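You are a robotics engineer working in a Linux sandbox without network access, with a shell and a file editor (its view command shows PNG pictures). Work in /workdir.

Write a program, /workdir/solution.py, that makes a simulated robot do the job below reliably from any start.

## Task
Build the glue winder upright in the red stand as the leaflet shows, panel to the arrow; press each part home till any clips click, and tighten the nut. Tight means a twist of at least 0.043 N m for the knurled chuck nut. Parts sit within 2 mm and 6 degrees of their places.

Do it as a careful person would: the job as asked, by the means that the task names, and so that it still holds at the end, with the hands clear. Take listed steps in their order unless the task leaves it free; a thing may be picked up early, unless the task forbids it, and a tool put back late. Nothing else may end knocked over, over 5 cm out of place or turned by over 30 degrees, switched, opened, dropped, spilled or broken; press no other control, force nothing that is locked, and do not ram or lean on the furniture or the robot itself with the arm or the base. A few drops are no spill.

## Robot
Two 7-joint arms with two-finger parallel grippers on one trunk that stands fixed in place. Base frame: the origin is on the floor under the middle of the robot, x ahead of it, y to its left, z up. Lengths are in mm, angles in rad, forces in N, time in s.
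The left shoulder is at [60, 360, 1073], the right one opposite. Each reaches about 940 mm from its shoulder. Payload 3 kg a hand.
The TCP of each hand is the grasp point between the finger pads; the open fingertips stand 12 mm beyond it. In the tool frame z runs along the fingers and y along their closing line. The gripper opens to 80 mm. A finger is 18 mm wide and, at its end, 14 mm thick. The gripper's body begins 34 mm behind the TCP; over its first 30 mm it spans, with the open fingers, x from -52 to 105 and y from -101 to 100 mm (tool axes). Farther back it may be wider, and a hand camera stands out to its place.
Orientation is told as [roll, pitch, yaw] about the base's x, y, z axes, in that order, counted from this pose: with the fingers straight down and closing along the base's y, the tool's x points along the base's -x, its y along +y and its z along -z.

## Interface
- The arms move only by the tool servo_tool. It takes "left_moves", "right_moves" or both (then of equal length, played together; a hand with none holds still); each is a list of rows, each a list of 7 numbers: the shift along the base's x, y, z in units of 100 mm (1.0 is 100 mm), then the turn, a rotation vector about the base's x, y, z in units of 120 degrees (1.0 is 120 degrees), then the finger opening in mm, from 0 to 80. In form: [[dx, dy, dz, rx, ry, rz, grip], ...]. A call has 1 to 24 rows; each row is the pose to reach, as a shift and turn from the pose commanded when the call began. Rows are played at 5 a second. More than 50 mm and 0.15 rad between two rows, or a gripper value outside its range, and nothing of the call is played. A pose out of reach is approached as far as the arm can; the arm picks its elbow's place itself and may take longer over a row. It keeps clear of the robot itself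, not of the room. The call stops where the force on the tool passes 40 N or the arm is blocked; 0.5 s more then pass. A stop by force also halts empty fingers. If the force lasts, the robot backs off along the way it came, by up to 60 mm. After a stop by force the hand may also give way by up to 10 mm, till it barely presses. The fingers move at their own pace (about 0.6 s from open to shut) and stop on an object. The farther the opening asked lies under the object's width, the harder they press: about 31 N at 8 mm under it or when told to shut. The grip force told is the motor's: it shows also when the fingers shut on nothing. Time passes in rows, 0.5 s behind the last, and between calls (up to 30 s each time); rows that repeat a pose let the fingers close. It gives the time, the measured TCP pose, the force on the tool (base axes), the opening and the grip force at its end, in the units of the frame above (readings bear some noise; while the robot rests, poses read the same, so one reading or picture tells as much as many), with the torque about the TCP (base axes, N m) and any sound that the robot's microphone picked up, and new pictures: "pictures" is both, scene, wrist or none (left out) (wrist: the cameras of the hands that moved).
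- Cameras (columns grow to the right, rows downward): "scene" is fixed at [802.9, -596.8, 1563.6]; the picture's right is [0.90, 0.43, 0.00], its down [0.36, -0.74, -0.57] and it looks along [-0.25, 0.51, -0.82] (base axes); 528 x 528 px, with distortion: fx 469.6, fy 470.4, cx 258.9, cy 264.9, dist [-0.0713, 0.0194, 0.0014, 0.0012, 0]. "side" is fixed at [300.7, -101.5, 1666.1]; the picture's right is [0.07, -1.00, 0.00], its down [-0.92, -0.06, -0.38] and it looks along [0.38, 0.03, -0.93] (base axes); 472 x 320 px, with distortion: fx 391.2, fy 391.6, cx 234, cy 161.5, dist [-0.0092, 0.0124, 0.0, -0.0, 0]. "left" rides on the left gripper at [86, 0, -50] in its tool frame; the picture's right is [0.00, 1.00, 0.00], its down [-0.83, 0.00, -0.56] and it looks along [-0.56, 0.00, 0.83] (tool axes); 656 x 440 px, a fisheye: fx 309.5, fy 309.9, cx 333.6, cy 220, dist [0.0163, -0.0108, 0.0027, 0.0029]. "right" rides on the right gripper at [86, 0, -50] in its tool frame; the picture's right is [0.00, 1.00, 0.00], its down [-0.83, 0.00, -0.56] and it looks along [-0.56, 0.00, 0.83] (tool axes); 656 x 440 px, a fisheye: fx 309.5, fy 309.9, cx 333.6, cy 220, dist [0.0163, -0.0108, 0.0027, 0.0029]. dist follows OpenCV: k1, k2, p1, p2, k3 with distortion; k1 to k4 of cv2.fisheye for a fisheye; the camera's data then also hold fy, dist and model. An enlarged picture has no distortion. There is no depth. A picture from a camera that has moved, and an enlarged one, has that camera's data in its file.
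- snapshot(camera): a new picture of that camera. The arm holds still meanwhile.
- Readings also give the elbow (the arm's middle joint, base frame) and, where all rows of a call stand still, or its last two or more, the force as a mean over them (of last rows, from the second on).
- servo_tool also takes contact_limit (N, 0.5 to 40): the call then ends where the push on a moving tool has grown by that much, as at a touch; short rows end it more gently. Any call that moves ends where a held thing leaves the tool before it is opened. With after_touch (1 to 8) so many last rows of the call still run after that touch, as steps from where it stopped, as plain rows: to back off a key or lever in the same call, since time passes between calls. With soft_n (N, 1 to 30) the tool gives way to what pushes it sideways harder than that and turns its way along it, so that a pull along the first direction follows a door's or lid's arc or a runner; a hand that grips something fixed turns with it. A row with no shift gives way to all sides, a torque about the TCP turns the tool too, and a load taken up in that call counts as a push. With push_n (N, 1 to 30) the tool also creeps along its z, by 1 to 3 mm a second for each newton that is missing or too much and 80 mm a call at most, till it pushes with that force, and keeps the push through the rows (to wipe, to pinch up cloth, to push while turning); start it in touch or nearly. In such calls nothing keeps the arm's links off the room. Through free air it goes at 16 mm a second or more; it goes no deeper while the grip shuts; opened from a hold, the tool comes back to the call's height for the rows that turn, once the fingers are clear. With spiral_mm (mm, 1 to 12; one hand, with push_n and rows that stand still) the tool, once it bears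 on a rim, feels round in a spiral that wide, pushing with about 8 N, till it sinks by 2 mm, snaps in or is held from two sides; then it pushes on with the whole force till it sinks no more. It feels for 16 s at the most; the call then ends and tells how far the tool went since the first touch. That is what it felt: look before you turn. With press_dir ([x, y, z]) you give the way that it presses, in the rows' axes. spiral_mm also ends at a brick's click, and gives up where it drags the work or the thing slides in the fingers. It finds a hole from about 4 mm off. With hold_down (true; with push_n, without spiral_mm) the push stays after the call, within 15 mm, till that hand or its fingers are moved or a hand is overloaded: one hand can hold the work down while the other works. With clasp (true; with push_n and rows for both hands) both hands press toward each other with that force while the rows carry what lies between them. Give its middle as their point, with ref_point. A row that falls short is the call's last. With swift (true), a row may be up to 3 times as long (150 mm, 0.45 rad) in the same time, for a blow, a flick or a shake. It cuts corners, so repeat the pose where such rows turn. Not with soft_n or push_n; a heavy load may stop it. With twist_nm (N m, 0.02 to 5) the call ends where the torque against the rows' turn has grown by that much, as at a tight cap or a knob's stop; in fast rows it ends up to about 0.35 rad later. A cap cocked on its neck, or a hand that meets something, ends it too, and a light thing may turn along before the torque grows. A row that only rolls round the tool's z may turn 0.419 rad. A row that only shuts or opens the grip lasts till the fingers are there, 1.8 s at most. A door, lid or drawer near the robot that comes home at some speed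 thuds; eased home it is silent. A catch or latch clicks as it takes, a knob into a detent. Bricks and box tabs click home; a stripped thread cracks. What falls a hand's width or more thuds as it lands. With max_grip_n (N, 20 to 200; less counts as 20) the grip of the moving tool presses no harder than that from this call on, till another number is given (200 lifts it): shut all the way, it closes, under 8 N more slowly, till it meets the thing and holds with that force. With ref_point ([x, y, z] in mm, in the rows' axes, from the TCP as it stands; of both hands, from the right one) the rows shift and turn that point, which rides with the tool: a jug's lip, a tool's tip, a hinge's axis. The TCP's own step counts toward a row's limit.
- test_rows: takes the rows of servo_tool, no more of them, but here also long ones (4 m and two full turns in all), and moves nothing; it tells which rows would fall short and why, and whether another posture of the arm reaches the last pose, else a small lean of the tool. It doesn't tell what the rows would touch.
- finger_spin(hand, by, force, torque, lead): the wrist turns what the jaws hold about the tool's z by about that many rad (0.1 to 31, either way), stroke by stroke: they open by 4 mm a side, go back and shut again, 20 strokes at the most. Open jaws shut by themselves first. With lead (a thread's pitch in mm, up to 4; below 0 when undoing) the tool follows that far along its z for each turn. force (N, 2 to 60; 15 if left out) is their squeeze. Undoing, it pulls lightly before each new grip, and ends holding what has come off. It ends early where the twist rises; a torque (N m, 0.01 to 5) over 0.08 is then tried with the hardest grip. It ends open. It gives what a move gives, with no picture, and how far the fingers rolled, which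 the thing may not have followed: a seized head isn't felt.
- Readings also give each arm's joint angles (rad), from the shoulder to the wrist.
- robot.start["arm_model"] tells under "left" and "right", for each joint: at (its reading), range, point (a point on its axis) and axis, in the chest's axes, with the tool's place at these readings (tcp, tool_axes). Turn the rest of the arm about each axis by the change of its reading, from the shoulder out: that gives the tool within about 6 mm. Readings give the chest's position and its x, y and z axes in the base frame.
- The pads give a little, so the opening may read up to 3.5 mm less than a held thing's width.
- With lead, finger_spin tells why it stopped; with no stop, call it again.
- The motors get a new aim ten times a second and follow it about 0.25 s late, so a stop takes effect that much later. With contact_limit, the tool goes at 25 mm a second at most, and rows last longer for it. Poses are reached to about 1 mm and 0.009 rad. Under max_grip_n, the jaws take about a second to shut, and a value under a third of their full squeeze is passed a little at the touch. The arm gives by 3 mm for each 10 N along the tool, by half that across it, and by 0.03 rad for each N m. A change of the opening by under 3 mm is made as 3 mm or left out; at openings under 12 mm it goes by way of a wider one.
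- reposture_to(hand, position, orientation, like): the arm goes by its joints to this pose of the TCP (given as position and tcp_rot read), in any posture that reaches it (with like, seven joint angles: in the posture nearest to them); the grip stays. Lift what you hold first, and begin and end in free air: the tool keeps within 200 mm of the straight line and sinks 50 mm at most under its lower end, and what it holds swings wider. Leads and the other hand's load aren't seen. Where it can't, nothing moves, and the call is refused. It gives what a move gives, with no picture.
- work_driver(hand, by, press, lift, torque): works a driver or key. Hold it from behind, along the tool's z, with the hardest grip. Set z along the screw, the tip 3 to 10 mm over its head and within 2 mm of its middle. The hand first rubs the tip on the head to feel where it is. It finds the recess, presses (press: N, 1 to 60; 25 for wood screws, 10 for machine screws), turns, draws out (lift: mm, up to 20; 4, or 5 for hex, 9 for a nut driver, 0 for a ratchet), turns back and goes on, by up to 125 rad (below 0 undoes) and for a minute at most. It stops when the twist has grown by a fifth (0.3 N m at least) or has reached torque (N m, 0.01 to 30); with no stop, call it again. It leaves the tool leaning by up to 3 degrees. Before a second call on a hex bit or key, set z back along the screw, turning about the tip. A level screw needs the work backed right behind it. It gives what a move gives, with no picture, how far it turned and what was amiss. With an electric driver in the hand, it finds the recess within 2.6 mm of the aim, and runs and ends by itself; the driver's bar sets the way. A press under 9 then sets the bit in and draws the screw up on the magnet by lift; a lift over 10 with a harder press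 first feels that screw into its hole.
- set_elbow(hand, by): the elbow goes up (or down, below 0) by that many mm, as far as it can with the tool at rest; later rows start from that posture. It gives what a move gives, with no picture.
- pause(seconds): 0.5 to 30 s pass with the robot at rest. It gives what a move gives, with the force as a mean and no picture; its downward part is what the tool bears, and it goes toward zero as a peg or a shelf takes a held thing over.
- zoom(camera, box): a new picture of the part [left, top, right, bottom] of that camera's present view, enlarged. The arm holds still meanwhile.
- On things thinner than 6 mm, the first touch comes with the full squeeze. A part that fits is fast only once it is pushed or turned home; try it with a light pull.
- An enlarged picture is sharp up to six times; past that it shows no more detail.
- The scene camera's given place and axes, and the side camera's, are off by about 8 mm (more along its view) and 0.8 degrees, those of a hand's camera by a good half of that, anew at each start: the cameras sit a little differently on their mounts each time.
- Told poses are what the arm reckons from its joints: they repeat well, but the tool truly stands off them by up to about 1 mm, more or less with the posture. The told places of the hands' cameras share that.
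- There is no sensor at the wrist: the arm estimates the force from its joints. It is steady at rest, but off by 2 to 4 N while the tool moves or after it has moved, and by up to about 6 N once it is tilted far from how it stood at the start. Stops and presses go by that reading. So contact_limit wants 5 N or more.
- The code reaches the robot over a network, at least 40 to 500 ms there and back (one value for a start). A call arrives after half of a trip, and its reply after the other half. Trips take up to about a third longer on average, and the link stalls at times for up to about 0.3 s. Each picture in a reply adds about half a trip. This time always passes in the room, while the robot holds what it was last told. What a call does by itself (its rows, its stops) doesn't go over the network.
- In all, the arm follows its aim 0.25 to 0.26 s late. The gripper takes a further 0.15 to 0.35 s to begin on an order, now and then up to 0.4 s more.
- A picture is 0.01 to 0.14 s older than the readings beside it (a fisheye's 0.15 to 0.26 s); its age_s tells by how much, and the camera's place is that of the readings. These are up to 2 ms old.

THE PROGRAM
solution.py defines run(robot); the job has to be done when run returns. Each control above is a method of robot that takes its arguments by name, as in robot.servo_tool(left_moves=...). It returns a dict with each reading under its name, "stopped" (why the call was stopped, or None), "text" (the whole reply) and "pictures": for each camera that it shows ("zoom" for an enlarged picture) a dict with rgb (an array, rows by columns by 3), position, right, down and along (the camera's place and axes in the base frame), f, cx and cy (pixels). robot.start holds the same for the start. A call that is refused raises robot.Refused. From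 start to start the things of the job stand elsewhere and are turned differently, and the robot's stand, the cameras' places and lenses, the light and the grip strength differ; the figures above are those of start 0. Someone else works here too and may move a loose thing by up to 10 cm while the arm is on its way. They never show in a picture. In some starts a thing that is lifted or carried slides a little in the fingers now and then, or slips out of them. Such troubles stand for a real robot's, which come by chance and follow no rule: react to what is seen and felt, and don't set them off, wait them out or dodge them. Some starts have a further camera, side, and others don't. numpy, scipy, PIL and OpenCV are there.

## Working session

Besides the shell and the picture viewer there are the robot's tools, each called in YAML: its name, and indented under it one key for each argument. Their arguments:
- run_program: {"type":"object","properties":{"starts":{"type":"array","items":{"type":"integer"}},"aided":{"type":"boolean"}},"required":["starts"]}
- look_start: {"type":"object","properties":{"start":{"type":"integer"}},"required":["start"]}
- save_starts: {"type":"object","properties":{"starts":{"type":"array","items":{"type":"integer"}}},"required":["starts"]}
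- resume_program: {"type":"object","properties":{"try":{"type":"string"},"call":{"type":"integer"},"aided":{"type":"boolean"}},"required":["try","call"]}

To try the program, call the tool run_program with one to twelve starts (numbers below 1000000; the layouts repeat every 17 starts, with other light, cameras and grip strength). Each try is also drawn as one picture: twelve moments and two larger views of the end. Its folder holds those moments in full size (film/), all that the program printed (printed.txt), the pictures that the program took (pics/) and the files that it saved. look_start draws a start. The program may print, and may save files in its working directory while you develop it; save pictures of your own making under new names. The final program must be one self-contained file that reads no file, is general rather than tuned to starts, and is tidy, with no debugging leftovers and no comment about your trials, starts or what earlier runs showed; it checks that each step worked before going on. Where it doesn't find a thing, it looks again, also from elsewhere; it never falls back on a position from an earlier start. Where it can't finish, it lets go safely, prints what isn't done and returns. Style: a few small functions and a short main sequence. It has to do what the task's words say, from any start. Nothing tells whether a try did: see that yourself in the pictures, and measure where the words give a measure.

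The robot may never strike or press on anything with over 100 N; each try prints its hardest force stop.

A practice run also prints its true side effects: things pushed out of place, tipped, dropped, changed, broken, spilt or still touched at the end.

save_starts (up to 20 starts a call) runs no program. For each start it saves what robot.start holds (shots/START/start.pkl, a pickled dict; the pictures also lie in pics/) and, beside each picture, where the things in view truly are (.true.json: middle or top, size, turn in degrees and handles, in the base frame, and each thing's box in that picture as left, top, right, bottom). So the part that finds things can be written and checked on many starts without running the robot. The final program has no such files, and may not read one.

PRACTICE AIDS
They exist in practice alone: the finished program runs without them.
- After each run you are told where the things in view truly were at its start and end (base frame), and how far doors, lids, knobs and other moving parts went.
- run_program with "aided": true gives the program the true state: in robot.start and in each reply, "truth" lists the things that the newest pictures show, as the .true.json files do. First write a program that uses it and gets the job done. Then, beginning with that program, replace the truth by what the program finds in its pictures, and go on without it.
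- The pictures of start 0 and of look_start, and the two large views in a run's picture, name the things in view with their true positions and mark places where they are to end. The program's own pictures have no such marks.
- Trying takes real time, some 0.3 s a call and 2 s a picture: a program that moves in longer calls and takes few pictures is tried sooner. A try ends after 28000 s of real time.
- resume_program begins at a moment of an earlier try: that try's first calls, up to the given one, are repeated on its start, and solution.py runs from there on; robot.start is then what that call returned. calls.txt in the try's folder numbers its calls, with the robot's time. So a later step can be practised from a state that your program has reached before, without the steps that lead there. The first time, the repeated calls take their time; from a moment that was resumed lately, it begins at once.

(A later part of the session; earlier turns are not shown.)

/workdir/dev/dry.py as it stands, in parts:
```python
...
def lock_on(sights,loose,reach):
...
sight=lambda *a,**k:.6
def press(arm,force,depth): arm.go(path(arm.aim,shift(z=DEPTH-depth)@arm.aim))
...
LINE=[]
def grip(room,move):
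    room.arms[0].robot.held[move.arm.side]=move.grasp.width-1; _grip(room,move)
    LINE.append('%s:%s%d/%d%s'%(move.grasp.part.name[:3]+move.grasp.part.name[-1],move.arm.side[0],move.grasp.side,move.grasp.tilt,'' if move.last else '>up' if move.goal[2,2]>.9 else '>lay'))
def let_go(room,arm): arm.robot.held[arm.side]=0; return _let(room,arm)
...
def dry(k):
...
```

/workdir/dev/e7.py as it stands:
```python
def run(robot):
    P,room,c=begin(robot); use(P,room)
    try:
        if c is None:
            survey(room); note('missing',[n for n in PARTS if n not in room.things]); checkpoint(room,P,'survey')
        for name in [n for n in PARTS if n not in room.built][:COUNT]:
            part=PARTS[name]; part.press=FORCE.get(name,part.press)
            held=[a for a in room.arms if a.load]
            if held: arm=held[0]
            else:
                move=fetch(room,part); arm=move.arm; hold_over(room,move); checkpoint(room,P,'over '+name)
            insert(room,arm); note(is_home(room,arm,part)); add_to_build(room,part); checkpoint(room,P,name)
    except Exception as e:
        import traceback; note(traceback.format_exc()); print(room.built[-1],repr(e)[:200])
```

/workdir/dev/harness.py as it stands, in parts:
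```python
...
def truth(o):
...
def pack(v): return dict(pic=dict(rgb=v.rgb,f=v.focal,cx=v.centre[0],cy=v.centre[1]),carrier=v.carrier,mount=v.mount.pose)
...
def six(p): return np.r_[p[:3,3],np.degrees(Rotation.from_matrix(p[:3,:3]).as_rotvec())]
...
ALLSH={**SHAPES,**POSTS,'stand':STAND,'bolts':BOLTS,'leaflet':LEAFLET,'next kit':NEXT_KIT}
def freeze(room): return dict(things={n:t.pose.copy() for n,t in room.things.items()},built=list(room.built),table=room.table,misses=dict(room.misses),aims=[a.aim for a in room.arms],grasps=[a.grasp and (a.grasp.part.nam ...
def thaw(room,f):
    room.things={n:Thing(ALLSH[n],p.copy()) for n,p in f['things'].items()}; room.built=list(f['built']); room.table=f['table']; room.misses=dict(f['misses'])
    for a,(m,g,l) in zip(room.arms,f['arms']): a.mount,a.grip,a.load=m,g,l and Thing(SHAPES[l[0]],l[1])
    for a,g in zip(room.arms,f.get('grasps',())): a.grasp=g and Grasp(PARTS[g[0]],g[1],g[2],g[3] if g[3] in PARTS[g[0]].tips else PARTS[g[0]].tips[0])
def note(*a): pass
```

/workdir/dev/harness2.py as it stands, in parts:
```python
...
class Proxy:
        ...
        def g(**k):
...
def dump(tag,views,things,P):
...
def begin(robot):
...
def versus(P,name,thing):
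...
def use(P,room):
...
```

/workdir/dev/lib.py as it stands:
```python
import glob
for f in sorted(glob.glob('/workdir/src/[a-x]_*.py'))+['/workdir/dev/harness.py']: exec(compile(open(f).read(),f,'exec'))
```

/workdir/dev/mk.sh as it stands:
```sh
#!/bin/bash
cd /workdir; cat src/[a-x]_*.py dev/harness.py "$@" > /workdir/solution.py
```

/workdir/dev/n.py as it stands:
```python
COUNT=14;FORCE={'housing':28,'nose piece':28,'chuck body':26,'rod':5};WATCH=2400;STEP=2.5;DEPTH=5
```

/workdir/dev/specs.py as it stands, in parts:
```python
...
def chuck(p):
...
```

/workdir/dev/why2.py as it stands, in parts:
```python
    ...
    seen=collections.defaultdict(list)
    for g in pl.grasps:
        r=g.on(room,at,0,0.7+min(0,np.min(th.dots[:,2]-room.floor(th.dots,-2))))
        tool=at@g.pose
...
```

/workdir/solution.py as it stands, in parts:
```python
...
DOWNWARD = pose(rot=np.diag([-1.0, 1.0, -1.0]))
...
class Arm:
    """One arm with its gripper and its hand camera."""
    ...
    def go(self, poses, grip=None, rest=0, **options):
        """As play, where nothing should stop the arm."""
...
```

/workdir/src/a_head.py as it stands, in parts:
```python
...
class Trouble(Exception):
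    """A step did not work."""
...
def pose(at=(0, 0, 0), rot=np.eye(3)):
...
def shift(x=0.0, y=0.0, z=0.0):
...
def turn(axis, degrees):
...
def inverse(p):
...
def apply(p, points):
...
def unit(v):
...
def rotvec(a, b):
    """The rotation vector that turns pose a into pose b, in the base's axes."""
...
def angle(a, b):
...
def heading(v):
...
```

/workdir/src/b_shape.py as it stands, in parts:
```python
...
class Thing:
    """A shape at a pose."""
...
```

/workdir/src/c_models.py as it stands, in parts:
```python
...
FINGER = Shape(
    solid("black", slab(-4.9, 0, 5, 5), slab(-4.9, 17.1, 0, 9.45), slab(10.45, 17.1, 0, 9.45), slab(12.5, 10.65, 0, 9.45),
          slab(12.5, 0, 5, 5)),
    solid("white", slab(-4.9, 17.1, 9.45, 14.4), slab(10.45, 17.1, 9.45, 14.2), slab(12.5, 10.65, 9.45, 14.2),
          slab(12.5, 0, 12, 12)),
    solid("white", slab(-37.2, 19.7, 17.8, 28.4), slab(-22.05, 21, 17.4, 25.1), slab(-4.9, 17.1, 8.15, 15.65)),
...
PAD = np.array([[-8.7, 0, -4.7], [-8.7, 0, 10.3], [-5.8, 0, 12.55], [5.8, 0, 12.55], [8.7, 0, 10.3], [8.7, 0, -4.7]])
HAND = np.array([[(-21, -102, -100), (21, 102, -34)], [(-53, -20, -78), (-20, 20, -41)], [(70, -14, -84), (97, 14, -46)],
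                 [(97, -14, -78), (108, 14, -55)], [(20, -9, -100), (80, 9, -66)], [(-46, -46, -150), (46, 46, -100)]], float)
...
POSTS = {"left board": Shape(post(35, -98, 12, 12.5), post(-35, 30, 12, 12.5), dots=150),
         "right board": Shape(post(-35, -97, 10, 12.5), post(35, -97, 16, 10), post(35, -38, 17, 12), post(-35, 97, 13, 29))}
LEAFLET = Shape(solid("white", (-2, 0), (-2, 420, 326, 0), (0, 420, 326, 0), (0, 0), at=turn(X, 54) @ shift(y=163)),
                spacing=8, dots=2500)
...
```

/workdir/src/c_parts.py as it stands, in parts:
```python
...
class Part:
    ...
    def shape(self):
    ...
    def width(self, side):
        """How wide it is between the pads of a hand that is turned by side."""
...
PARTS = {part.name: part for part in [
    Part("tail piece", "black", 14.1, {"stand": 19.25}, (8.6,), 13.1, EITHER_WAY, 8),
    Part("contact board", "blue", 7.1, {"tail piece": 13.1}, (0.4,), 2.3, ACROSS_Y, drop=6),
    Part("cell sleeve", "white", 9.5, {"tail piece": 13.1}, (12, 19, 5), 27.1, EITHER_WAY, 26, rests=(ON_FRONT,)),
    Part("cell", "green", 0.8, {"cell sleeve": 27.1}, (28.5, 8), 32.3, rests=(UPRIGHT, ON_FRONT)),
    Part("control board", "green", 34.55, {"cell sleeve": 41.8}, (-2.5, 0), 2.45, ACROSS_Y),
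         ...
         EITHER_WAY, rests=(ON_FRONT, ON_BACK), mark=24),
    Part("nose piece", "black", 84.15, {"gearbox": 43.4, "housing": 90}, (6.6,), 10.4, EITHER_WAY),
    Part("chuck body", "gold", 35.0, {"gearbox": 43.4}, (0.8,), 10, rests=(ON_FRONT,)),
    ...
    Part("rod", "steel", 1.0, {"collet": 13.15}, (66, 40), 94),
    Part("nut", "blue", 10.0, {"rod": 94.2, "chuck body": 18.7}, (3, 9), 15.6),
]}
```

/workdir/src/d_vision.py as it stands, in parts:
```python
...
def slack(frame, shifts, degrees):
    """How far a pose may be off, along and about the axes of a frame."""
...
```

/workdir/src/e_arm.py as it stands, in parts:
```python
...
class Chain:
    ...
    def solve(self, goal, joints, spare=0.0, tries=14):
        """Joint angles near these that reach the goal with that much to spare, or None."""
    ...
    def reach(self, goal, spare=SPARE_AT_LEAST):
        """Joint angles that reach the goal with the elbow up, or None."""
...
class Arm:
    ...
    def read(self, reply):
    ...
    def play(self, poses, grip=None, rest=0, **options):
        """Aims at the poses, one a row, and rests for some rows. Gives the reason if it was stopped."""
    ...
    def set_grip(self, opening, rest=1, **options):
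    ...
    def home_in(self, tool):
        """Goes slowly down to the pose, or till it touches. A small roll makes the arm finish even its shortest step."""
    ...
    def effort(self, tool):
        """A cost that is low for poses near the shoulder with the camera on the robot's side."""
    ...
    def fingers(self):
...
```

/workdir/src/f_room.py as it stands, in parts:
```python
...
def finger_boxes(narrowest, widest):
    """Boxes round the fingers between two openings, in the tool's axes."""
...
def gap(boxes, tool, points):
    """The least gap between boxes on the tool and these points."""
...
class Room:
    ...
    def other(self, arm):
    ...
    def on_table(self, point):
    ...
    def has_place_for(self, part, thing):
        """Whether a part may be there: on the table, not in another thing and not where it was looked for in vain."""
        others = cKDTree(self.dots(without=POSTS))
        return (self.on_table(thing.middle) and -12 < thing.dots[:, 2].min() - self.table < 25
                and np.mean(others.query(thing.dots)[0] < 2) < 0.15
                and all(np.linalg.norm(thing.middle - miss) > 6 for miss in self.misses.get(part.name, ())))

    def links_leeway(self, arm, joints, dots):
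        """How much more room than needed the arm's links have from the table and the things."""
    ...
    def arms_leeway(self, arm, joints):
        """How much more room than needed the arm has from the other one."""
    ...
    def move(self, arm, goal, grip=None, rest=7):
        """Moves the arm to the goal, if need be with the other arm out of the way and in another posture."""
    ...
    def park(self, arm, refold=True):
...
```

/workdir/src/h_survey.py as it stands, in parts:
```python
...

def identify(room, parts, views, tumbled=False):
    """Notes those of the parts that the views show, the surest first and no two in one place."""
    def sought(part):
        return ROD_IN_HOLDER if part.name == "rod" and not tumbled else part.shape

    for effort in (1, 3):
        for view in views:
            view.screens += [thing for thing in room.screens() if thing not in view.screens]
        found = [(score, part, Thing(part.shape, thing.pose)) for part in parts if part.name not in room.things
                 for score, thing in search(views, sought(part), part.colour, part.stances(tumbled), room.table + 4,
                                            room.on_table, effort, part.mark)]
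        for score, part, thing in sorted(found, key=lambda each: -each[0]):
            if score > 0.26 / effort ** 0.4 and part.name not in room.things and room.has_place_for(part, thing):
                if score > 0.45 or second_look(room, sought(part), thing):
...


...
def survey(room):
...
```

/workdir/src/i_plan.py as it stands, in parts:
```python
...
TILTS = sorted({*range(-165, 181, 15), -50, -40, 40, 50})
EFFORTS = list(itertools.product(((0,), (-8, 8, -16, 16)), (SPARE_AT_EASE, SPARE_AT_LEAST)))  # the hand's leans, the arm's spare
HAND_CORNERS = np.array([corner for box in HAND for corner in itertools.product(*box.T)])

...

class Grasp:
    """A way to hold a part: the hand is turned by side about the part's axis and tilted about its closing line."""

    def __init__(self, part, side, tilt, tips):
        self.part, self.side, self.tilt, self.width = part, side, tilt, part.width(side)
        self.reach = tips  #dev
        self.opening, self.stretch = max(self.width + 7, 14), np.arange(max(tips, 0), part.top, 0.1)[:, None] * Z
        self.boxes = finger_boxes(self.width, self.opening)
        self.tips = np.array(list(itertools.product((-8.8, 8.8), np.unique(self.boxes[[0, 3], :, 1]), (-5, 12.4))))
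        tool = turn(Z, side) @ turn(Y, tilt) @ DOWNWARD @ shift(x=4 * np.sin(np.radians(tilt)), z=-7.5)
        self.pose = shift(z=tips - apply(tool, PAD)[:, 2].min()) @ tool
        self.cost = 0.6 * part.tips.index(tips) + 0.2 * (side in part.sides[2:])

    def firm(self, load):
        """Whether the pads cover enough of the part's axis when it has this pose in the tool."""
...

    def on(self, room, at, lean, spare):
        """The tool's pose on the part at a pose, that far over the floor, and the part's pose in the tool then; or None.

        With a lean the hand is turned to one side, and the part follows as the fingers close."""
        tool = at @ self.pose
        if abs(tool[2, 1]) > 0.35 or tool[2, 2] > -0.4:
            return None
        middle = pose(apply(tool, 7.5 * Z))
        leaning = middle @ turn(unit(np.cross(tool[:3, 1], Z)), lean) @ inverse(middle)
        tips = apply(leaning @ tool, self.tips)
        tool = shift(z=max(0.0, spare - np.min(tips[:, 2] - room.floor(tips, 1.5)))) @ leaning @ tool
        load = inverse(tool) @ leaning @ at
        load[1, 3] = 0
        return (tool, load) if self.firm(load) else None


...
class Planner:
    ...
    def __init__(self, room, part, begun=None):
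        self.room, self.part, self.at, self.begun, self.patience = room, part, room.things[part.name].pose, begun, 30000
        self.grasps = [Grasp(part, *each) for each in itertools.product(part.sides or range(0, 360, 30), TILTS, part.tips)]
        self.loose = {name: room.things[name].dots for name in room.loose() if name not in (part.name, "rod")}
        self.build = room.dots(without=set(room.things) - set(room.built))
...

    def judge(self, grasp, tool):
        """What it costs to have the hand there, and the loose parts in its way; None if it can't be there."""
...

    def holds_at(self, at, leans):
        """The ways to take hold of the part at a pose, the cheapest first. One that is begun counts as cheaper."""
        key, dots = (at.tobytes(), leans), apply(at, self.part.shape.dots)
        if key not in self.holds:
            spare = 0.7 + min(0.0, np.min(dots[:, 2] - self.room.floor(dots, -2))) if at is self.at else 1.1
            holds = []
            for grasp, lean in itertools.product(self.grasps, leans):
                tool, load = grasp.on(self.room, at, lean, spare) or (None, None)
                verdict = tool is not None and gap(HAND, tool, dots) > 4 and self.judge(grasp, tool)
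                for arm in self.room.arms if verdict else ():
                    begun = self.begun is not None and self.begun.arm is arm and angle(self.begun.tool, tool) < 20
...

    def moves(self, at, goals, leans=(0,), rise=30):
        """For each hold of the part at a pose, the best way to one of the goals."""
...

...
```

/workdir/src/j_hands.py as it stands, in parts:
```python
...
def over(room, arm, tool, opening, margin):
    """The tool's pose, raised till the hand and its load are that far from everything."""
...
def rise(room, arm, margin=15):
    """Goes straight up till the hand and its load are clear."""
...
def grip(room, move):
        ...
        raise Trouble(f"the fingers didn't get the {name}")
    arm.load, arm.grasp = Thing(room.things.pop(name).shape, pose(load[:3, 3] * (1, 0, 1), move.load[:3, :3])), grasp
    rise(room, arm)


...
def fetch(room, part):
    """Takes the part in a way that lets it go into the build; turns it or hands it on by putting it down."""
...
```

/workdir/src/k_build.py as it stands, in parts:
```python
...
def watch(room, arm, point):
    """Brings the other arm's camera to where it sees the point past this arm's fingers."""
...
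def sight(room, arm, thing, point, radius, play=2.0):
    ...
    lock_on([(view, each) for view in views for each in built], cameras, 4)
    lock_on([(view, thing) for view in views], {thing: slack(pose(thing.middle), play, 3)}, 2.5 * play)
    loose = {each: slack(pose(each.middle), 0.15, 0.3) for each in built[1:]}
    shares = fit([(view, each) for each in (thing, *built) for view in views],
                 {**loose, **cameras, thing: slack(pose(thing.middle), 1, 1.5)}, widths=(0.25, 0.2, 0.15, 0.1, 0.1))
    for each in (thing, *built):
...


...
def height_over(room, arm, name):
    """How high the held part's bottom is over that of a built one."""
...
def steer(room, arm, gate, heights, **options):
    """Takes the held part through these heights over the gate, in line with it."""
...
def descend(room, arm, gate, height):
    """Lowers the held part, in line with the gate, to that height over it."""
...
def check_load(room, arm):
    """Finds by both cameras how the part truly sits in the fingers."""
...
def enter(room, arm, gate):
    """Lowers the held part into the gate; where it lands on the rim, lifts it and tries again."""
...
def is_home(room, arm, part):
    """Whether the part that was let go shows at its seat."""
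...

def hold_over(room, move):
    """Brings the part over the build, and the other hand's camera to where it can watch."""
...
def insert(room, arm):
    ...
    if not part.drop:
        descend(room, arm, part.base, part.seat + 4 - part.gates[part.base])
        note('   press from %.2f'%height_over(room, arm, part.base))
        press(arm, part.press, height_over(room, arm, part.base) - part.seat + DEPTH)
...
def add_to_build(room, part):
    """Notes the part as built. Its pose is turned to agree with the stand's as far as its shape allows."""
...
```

```bash
cd /workdir; python3 - <<'E'
def sub(p,a,b):
    s=open(p).read(); assert s.count(a)==1,(p,a,s.count(a)); open(p,'w').write(s.replace(a,b))
p='src/i_plan.py'
sub(p,'''EFFORTS = list(itertools.product(((0,), (-8, 8, -16, 16)), (SPARE_AT_EASE, SPARE_AT_LEAST)))  # the hand's leans, the arm's spare
''','''SQUARE, ASKEW = ((0, 0),), (*[(lean, 0) for lean in (-8, 8, -16, 16)], *[(0, skew) for skew in (-15, 15, -30, 30)])
EFFORTS = list(itertools.product((SQUARE, ASKEW), (SPARE_AT_EASE, SPARE_AT_LEAST)))
''')
sub(p,'''    """A way to hold a part: the hand is turned by side about the part's axis and tilted about its closing line."""

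    def __init__(self, part, side, tilt, tips):
        self.part, self.side, self.tilt, self.width = part, side, tilt, part.width(side)
        self.reach = tips  #dev
        self.opening, self.stretch = max(self.width + 7, 14), np.arange(max(tips, 0), part.top, 0.1)[:, None] * Z
''','''    """A way to hold a part: the hand is turned by side about the part's axis and tilted about its closing line.

    Where room is short it also leans to one side or is skewed about the vertical; the part follows as the fingers close."""

    def __init__(self, part, side, tilt, tips, lean=0, skew=0):
        self.part, self.side, self.tilt, self.lean, self.skew, self.width = part, side, tilt, lean, skew, part.width(side)
        self.reach = tips  #dev
        self.opening = max(self.width + 7 + abs(skew) * min(part.shape.radius, 30) / 30, 14)
        self.stretch = np.arange(max(tips, 0), part.top, 0.1)[:, None] * Z
''')
sub(p,'''        self.cost = 0.6 * part.tips.index(tips) + 0.2 * (side in part.sides[2:])
''','''        self.cost = 0.6 * part.tips.index(tips) + 0.2 * (side in part.sides[2:]) + abs(skew) / 20
''')
sub(p,'''    def on(self, room, at, lean, spare):
        """The tool's pose on the part at a pose, that far over the floor, and the part's pose in the tool then; or None.

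        With a lean the hand is turned to one side, and the part follows as the fingers close."""
''','''    def on(self, room, at, spare):
        """The tool's pose on the part at a pose, that far over the floor, and the part's pose in the tool then; or None."""
''')
sub(p,'''middle @ turn(unit(np.cross(tool[:3, 1], Z)), lean) @ inverse(middle)''','''middle @ turn(Z, self.skew) @ turn(unit(np.cross(tool[:3, 1], Z)), self.lean) @ inverse(middle)''')
sub(p,'''        self.grasps = [Grasp(part, *each) for each in itertools.product(part.sides or range(0, 360, 30), TILTS, part.tips)]
''','''        self.grasps = {}
''')
sub(p,'''    def holds_at(self, at, leans):
        """The ways to take hold of the part at a pose, the cheapest first. One that is begun counts as cheaper."""
        key, dots = (at.tobytes(), leans), apply(at, self.part.shape.dots)
        if key not in self.holds:
''','''    def holds_at(self, at, leans):
        """The ways to take hold of the part at a pose, the cheapest first. One that is begun counts as cheaper."""
        key, dots = (at.tobytes(), leans), apply(at, self.part.shape.dots)
        if leans not in self.grasps:
            self.grasps[leans] = [Grasp(self.part, *each, *lean) for *each, lean in itertools.product(
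                self.part.sides or range(0, 360, 30), TILTS, self.part.tips, leans)]
        if key not in self.holds:
''')
sub(p,'''            for grasp, lean in itertools.product(self.grasps, leans):
                tool, load = grasp.on(self.room, at, lean, spare) or (None, None)
                verdict = tool is not None and gap(HAND, tool, dots) > 4 and self.judge(grasp, tool)
''','''            for grasp in self.grasps[leans]:
                tool, load = grasp.on(self.room, at, spare) or (None, None)
                verdict = tool is not None and gap(HAND, tool, dots) > 4 and self.judge(grasp, tool)
                if verdict and grasp.skew and cKDTree(apply(tool @ load, self.part.shape.dots)).query(
                        self.everything, distance_upper_bound=2)[0].min() < 2:
                    continue
''')
s=open(p).read().replace('leans=(0,)','leans=SQUARE'); open(p,'w').write(s)
p='src/f_room.py'
sub(p,'''        others = cKDTree(self.dots(without=POSTS))
        return (self.on_table(thing.middle) and -12''','''        others, (along, behind, _) = cKDTree(self.dots(without=POSTS)), apply(inverse(self.things["leaflet"].pose), thing.middle)
        return (self.on_table(thing.middle) and (behind < 0 or abs(along) > LEAFLET.high[0]) and -12''')
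E
sed -i 's/for g in pl.grasps:/for g in [Grasp(part,*e) for e in itertools.product(part.sides or range(0,360,30),TILTS,part.tips)]:/; s/g.on(room,at,0,/g.on(room,at,/' dev/why2.py
sed -i "s#LINE.append('%s:%s%d/%d%s'%(\(.*\)move.grasp.tilt,#LINE.append('%s:%s%d/%d%s%s'%(\1move.grasp.tilt,'L%dS%d'%(move.grasp.lean,move.grasp.skew) if move.grasp.lean or move.grasp.skew else '',#" dev/dry.py
(timeout 500 python3 dev/dry.py 0 21 26 > /tmp/d1.txt 2>&1 & timeout 500 python3 dev/dry.py 29 31 > /tmp/d2.txt 2>&1; wait); cat /tmp/d1.txt /tmp/d2.txt | cut -c1-300
```

```text
0 L0 cele:l90/60 cell:l270/60 mott:l0/-15L16S0 houg:r270/-90L0S-30>lay houg:l270/-50 (8s) chuy:r90/-90>lay chuy:r90/-90>lay chuy:r90/-60 nutt:r0/40 | calls 277 sim 602 short 0  rep 0 cpu 45
21 L4 cele:l270/-50 houg:r90/60>up chuy:r90/-50 rodd:r90/-15 nutt:r270/40 (9s) | calls 245 sim 548 short 0  rep 0 cpu 33
26 L9 cele:l90/60 houg:l270/-105>lay houg:l90/60 chuy:r270/60 nutt:r150/40 (12s) | calls 244 sim 550 short 0  rep 0 cpu 37
29 L12 cele:l270/-50 houg:r270/-60L-16S0>up (30s) colt:l270/-15 nutt:r240/40 | calls 230 sim 514 short 0  rep 1 cpu 60
      !! chuck body: there is no way to bring the chuck body to its place fetch/take/next_move
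31 L14 motr:r180/0>up cele:l270/-45 mott:r90/-15 geax:r180/30 houg:r270/-90>lay houg:r270/-60 nutt:r30/40 | calls 250 sim 563 short 0  rep 0 cpu 30
      !! chuck body: there is no way to bring the chuck body to its place fetch/take/next_move
```

```bash
cd /workdir; python3 - <<'E'
def sub(p,a,b):
    s=open(p).read(); assert s.count(a)==1,(p,a,s.count(a)); open(p,'w').write(s.replace(a,b))
p='src/i_plan.py'
s=open(p).read()
a=s.index('class Grasp:'); b=s.index('    def firm(self')
s=s[:a]+'''def centred(shape, load):
    """The pose in the tool, shifted to the middle between the fingers."""
    return shift(y=-apply(load, shape.middle)[1]) @ load


class Grasp:
    """A way to hold a part, given by the tool's pose on it and the height from which on the pads bear.

    Where room is short the hand leans to one side or is skewed about the vertical; the part follows as the fingers close."""

    def __init__(self, part, tool, width, tips, cost, lean=0, skew=0):
        self.part, self.pose, self.width, self.cost, self.lean, self.skew = part, tool, width, cost, lean, skew
        self.opening = max(width + 7 + abs(skew) * min(part.shape.radius, 30) / 30, 14)
        self.stretch, self.boxes = np.arange(max(tips, 0), part.top, 0.1)[:, None] * Z, finger_boxes(width, self.opening)
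        self.tips = np.array(list(itertools.product((-8.8, 8.8), np.unique(self.boxes[[0, 3], :, 1]), (-5, 12.4))))

'''+s[b:]
s=s.replace('''        load = inverse(tool) @ leaning @ at
        load[1, 3] = 0
        return (tool, load) if self.firm(load) else None
''','''        load = centred(self.part.shape, inverse(tool) @ leaning @ at)
        return (tool, load) if self.firm(load) else None


def grasps_of(part, leans):
    """Grasps across the part, turned about its axis and tilted about the closing line; a round one also from end to end."""
    for side, tilt, tips, (lean, skew) in itertools.product(part.sides or range(0, 360, 30), TILTS, part.tips, leans):
        tool = turn(Z, side) @ turn(Y, tilt) @ DOWNWARD @ shift(x=4 * np.sin(np.radians(tilt)), z=-7.5)
        cost = 0.6 * part.tips.index(tips) + 0.2 * (side in part.sides[2:]) + abs(skew) / 20
        yield Grasp(part, shift(z=tips - apply(tool, PAD)[:, 2].min()) @ tool, part.width(side), tips, cost, lean, skew)
    for side, way, (lean, skew) in itertools.product(range(0, 360, 30), (90, -90), leans):
        if not part.sides and part.shape.high[2] < 40:
            tool = pose(part.shape.middle) @ turn(Z, side) @ turn(X, way) @ shift(z=-6)
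            yield Grasp(part, tool, part.shape.high[2], 0, 0.8 + abs(skew) / 20, lean, skew)
''')
s=s.replace('''            self.grasps[leans] = [Grasp(self.part, *each, *lean) for *each, lean in itertools.product(
                self.part.sides or range(0, 360, 30), TILTS, self.part.tips, leans)]
''','''            self.grasps[leans] = list(grasps_of(self.part, leans))
''')
open(p,'w').write(s)
p='src/j_hands.py'
sub(p,'''    arm.load, arm.grasp = Thing(room.things.pop(name).shape, pose(load[:3, 3] * (1, 0, 1), move.load[:3, :3])), grasp
''','''    shape = room.things.pop(name).shape
    arm.load, arm.grasp = Thing(shape, centred(shape, pose(load[:3, 3], move.load[:3, :3]))), grasp
''')
sub(p,"move.grasp.side,move.grasp.tilt,","label(move.grasp),")
p='dev/harness.py'
sub(p,"a.grasp and (a.grasp.part.name,a.grasp.side,a.grasp.tilt,a.grasp.reach)","a.grasp and {**vars(a.grasp),'part':a.grasp.part.name}")
sub(p,"a.grasp=g and Grasp(PARTS[g[0]],g[1],g[2],g[3] if g[3] in PARTS[g[0]].tips else PARTS[g[0]].tips[0])","""
        if isinstance(g,dict): a.grasp=Grasp.__new__(Grasp); vars(a.grasp).update(g,part=PARTS[g['part']])""")
open(p,'a').write('''def label(g):
    p=g.pose; side=heading(p[:3,1])-90; tilt=np.degrees(np.arctan2(-(turn(Z,-side)@p)[0,2],-p[2,2]))
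    return ('end' if abs(p[2,1])>.5 else '%d/%d'%(round(side)%360,round(tilt)))+('L%dS%d'%(g.lean,g.skew) if g.lean or g.skew else '')
''')
s=open('dev/dry.py').read()
a=s.index("    LINE.append('%s:%s%d"); b=s.index('\n',a)
s=s[:a]+"    LINE.append('%s:%s%s%s'%(move.grasp.part.name[:3]+move.grasp.part.name[-1],move.arm.side[0],label(move.grasp),'' if move.last else '>up' if move.goal[2,2]>.9 else '>lay'))"+s[b:]
open('dev/dry.py','w').write(s)
E
sed -i "s/for g in \[Grasp(part.*\]:/for g in grasps_of(part,SQUARE):/; s/tag='%d.*$/tag=label(g)/" dev/why2.py
(timeout 500 python3 dev/dry.py 0 31 > /tmp/d1.txt 2>&1 & timeout 500 python3 dev/dry.py 29 36 > /tmp/d2.txt 2>&1; wait); cat /tmp/d1.txt /tmp/d2.txt | cut -c1-300
```

```text
0 L0 cele:l90/60 cell:l270/60 mott:l0/-15L16S0 houg:r270/-90L0S-30>lay houg:l270/-50 chuy:r90/-90>lay chuy:r90/-90>lay chuy:r90/-60 nutt:r0/40 | calls 277 sim 602 short 0  rep 0 cpu 40
31 L14 motr:r180/0>up cele:l270/-45 mott:r90/-15 geax:r180/30 houg:r270/-90>lay houg:r270/-60 chuy:r270/105L0S30>lay chuy:l90/-50 nutt:r30/40 | calls 277 sim 622 short 0  rep 0 cpu 33
29 L12 cele:l270/-50 houg:r270/-60L-16S0>up (27s) chuy:rendL-16S0>lay chuy:l90/-50 colt:l270/-15 nutt:r240/40 | calls 256 sim 576 short 0  rep 1 cpu 59
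36 L2 cele:l90/60 geax:r90/15 houg:r270/-90L16S0>lay houg:l270/-60 chuy:r90/-60 colt:r210/15 (10s) nutt:r330/40 (11s) | calls 254 sim 572 short 6 refold_for rep 1 cpu 45
```

```bash
cd /workdir; python3 - <<'E'
def sub(p,a,b):
    s=open(p).read(); assert s.count(a)==1,(p,a,s.count(a)); open(p,'w').write(s.replace(a,b))
p='src/k_build.py'
sub(p,'''    lock_on([(view, thing) for view in views], {thing: slack(pose(thing.middle), play, 3)}, 2.5 * play)
''','''    lock_on([(view, thing) for view in views], {thing: slack(pose(thing.middle), play, 3)}, 2.5 * np.max(play))
''')
sub(p,"thing: slack(pose(thing.middle), 1, 1.5)}","thing: slack(pose(thing.middle), np.divide(play, 2), 1.5)}")
sub(p,'''def hold_over(room, move):''','''def press_on_top(room, arm, part, force):
    """Presses on the part with the fingertips, one on each side of its axis. Gives the arm that did it."""
    corners = part.shape.triangles.reshape(-1, 3)
    crown = corners[np.hypot(*corners[:, :2].T) > 3.6, 2].max() + FINGER.high[2]
    at = pose(apply(room.things[part.name].pose, crown * Z), room.things["stand"].pose[:3, :3])
    options = [(each.effort(tool) + (each is not arm), each, tool) for each in room.arms
               for tool in (at @ turn(Z, side) @ DOWNWARD for side in (90, 270)) if each.chain.reach(tool) is not None]
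    if not options:
        raise Trouble(f"no hand gets over the {part.name}")
    _, arm, tool = min(options, key=lambda option: option[0])
    room.move(arm, over(room, arm, tool, 7, 8), 7, rest=1)
    arm.home_in(shift(z=1.5) @ tool)
    press(arm, force, 9)
    room.things[part.name].pose[2, 3] += min((arm.tool - tool)[2, 3], 0)
    rise(room, arm, 8)
    return arm


def hold_over(room, move):''')
p='src/c_parts.py'
sub(p,'''{"rod": 94.2, "chuck body": 18.7}''','''{"rod": 80, "chuck body": 18.7}''')
E
cat > dev/e8.py <<'E'
def arc(room, arm, axis, way, step=7.0, count=21):
    poses, joints, dots = [], arm.joints, room.dots(without=[*room.built,'nut'])
    for degrees in way * step * np.arange(1, count + 1):
        tool = axis @ turn(Z, degrees) @ inverse(axis) @ arm.aim
        joints = arm.chain.solve(tool, joints, 0.15)
        if joints is None or min(room.links_leeway(arm, joints, dots), room.arms_leeway(arm, joints), gap(HAND, tool, dots) - 10) < 0:
            break
        poses.append(tool)
    return poses
def tq(arm): return np.array(arm.reply[arm.side+'_ft_torque'])
def stack(P,room):
    S=room.things['stand'].pose
    return ' '.join('%s %s/%.1f'%(n[:4],apply(inverse(S),P.truth[n]['centre']).round(1),P.truth[n]['tilt']) for n in room.built[-5:]+['nut'] if n in P.truth)
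def nut_explore(room,P,arm):
    part=arm.grasp.part; chuck=room.things['chuck body']
    descend(room, arm, 'rod', 3); enter(room, arm, 'rod')
    descend(room, arm, 'chuck body', 6); check_load(room, arm); steer(room, arm, 'chuck body', (6,5))
    press(arm, 4, 16); note('nut rests at %.2f'%height_over(room,arm,'chuck body'))
    check_load(room, arm); note('nut rests at %.2f'%height_over(room,arm,'chuck body'),stack(P,room))
    room.park(room.other(arm)); checkpoint(room,P,'nut on')
    load=arm.load.pose; total=0; grasp=arm.grasp; fine=0
    for k in range(30):
        axis=pose(arm.held().pose[:3,3]); poses=[shift(z=-1.5)@p for p in arc(room,arm,axis,-1,3.5,42)]; t0=tq(arm); i=0; top=0
        note('stroke',k,len(poses)*3.5,'h %.2f'%height_over(room,arm,'chuck body'),'tq',t0*100,arm.joints)
        while i<len(poses):
            n=1 if fine else 8; a0=arm.tool
            stopped=arm.play(poses[i:i+n],rest=2,**({} if fine else dict(twist_nm=0.04))); i+=n; total+=np.degrees(rotvec(a0,arm.tool)[2])
            note('   %.0f'%total,'h %.2f'%height_over(room,arm,'chuck body'),'tq',tq(arm)*100,'F',arm.force,arm.width,stopped or '')
            if stopped: i=int(np.argmin([angle(p,arm.tool) for p in poses]))+1
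            if fine or stopped and abs(tq(arm)[2]-t0[2])>0.025: fine+=1
            if fine>25 or fine and abs(tq(arm)[2]-t0[2])>TQMAX: break
        nut=room.things['nut']=arm.held(); arm.load=None
        arm.go([pose(arm.aim[:3,3]+(arm.tool-arm.aim)[2,3]*Z,arm.aim[:3,:3])],grasp.opening+3,rest=2)
        sh=sight(room,arm,nut,nut.middle,25,(0.3,0.3,2)); note(' seen',six(inverse(chuck.pose)@nut.pose),'%.2f'%sh,stack(P,room))
        if fine>25 or fine and i<len(poses): break
        ideal=pose(np.r_[nut.pose[:3,3]],turn(Z,heading((arm.tool@load)[:3,0]))[:3,:3])@inverse(load)
        arm.go([ideal]); arm.go(arc(room,arm,pose(nut.pose[:3,3]),1) or [ideal],rest=2); arm.set_grip(0,rest=2)
        arm.load=Thing(part.shape,load); del room.things['nut']
    rise(room,arm,8)
def run(robot):
    P,room,c=begin(robot); use(P,room); g=globals(); id0=identify
    def id1(room,parts,views,tumbled=False):
        if not tumbled: pickle.dump(dict(views=[pack(v) for v in views],room=freeze(room),start={k:v for k,v in P.start.items() if k!='truth'},truth=P.truth),open('tiles.pkl','wb'))
        return id0(room,parts,views,tumbled)
    g['identify']=id1
    try:
        if c is None:
            survey(room); note('missing',[n for n in PARTS if n not in room.things],list(P.last))
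            for n in PARTS:
                if n in room.things and n in P.truth and np.linalg.norm(room.things[n].middle-P.truth[n]['centre'])>6: note('WRONG',n,versus(P,n,room.things[n]))
            checkpoint(room,P,'survey')
        for name in [n for n in PARTS if n not in room.built]:
            part=PARTS[name]; part.press=FORCE.get(name,part.press)
            held=[a for a in room.arms if a.load]
            if held: arm=held[0]
            else:
                move=fetch(room,part); arm=move.arm; hold_over(room,move); checkpoint(room,P,'over '+name)
            if name=='nut': nut_explore(room,P,arm); break
            insert(room,arm); note(is_home(room,arm,part),stack(P,room))
            if name in TOP:
                arm=press_on_top(room,arm,part,TOP[name]); watch(room,arm,room.things[name].pose[:3,3]); note(is_home(room,arm,part),stack(P,room))
            add_to_build(room,part); checkpoint(room,P,name)
    except Exception as e:
        import traceback; note(traceback.format_exc()); print(room.built[-1],repr(e)[:200])
E
cat > /tmp/t.py <<'E'
import sys; sys.argv=sys.argv[:1]
exec(open('dev/dry.py').read())
src=open('dev/e8.py').read(); exec(src[:src.index('def run(')]); TQMAX=1
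checkpoint=lambda *a:None; stack=lambda *a:''; tq=lambda a:np.zeros(3)
def note(*a):
    if a[0]=='stroke' and a[1]<3: print(*a)
def dry_nut(room,arm):
    g0=Arm.set_grip
    nut_explore(room,None,arm)
_ins=insert
def insert(room,arm):
    part=arm.grasp.part; _ins(room,arm)
    if part.name in('housing','nose piece','chuck body'): a=press_on_top(room,arm,part,30); watch(room,a,room.things[part.name].pose[:3,3])
for k in ('19','26','37'): dry(k)
E
timeout 500 python3 /tmp/t.py | cut -c1-250
```

```text
stroke 0 147.0 h 12.70 tq [0. 0. 0.] [0.44 0.89 0.04 1.17 0.1  1.77 0.19]
stroke 1 147.0 h 11.20 tq [0. 0. 0.] [0.44 0.89 0.03 1.17 0.11 1.77 0.19]
stroke 2 147.0 h 9.70 tq [0. 0. 0.] [0.44 0.89 0.03 1.17 0.11 1.77 0.19]
19 L2 cele:l90/60 geax:r90/15 houg:r270/-90L16S0>lay houg:l270/-60 chuy:r90/-60 colt:r300/-30 nutt:r240/40 (15s) | calls 597 sim 1278 short 14 refold_for rep 1 cpu 48
stroke 0 17.5 h 12.70 tq [0. 0. 0.] [ 0.75  0.92  0.05  1.17 -0.63  1.48 -0.85]
stroke 1 147.0 h 11.20 tq [0. 0. 0.] [-0.12  0.78  0.62  1.91 -1.19 -0.02 -2.67]
stroke 2 38.5 h 9.70 tq [0. 0. 0.] [ 0.53  0.76 -0.17  1.57 -1.91 -0.46 -1.55]
26 L9 cele:l90/60 houg:l270/-105>lay houg:l90/60 chuy:r270/60 nutt:r150/40 (16s) | calls 568 sim 1189 short 1 rise rep 0 cpu 42
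stroke 0 24.5 h 12.70 tq [0. 0. 0.] [ 0.79  0.93 -0.1   1.1  -0.3   1.7  -0.56]
stroke 1 147.0 h 11.20 tq [0. 0. 0.] [ 0.61  0.46 -0.1   2.01 -1.72  0.1  -1.23]
stroke 2 147.0 h 9.70 tq [0. 0. 0.] [ 0.58  0.47 -0.08  2.01 -1.73  0.11 -1.23]
37 L3 houg:l90/60 chuy:r90/-60 nutt:r210/40 (8s) | calls 562 sim 1175 short 0  rep 0 cpu 32
      !! cell sleeve: there is no way to bring the cell sleeve to its place fetch/take/next_move
```

```bash
cd /workdir; python3 - <<'E'
def sub(p,a,b):
    s=open(p).read(); assert s.count(a)==1,(p,a,s.count(a)); open(p,'w').write(s.replace(a,b))
p='src/k_build.py'
sub(p,'''        descend(room, arm, part.base, part.seat + 4 - part.gates[part.base])
''','''        if part.name not in ('rod','chuck body'): descend(room, arm, part.base, part.seat + 4 - part.gates[part.base])
''')
E
echo "FORCE={'motor':6,'gearbox':6,'housing':23,'nose piece':23,'chuck body':23,'rod':5};TOP={'housing':32,'nose piece':32,'chuck body':32};WATCH=3300;STEP=2.5;DEPTH=5;TQMAX=0.2" > dev/n.py; dev/mk.sh dev/harness2.py dev/n.py dev/e8.py; python3 -c "import ast;ast.parse(open('solution.py').read())"; free -m
```

```text
               total        used        free      shared  buff/cache   available
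Mem:            3984         362        3566          13         280        3621
Swap:              0           0           0
```

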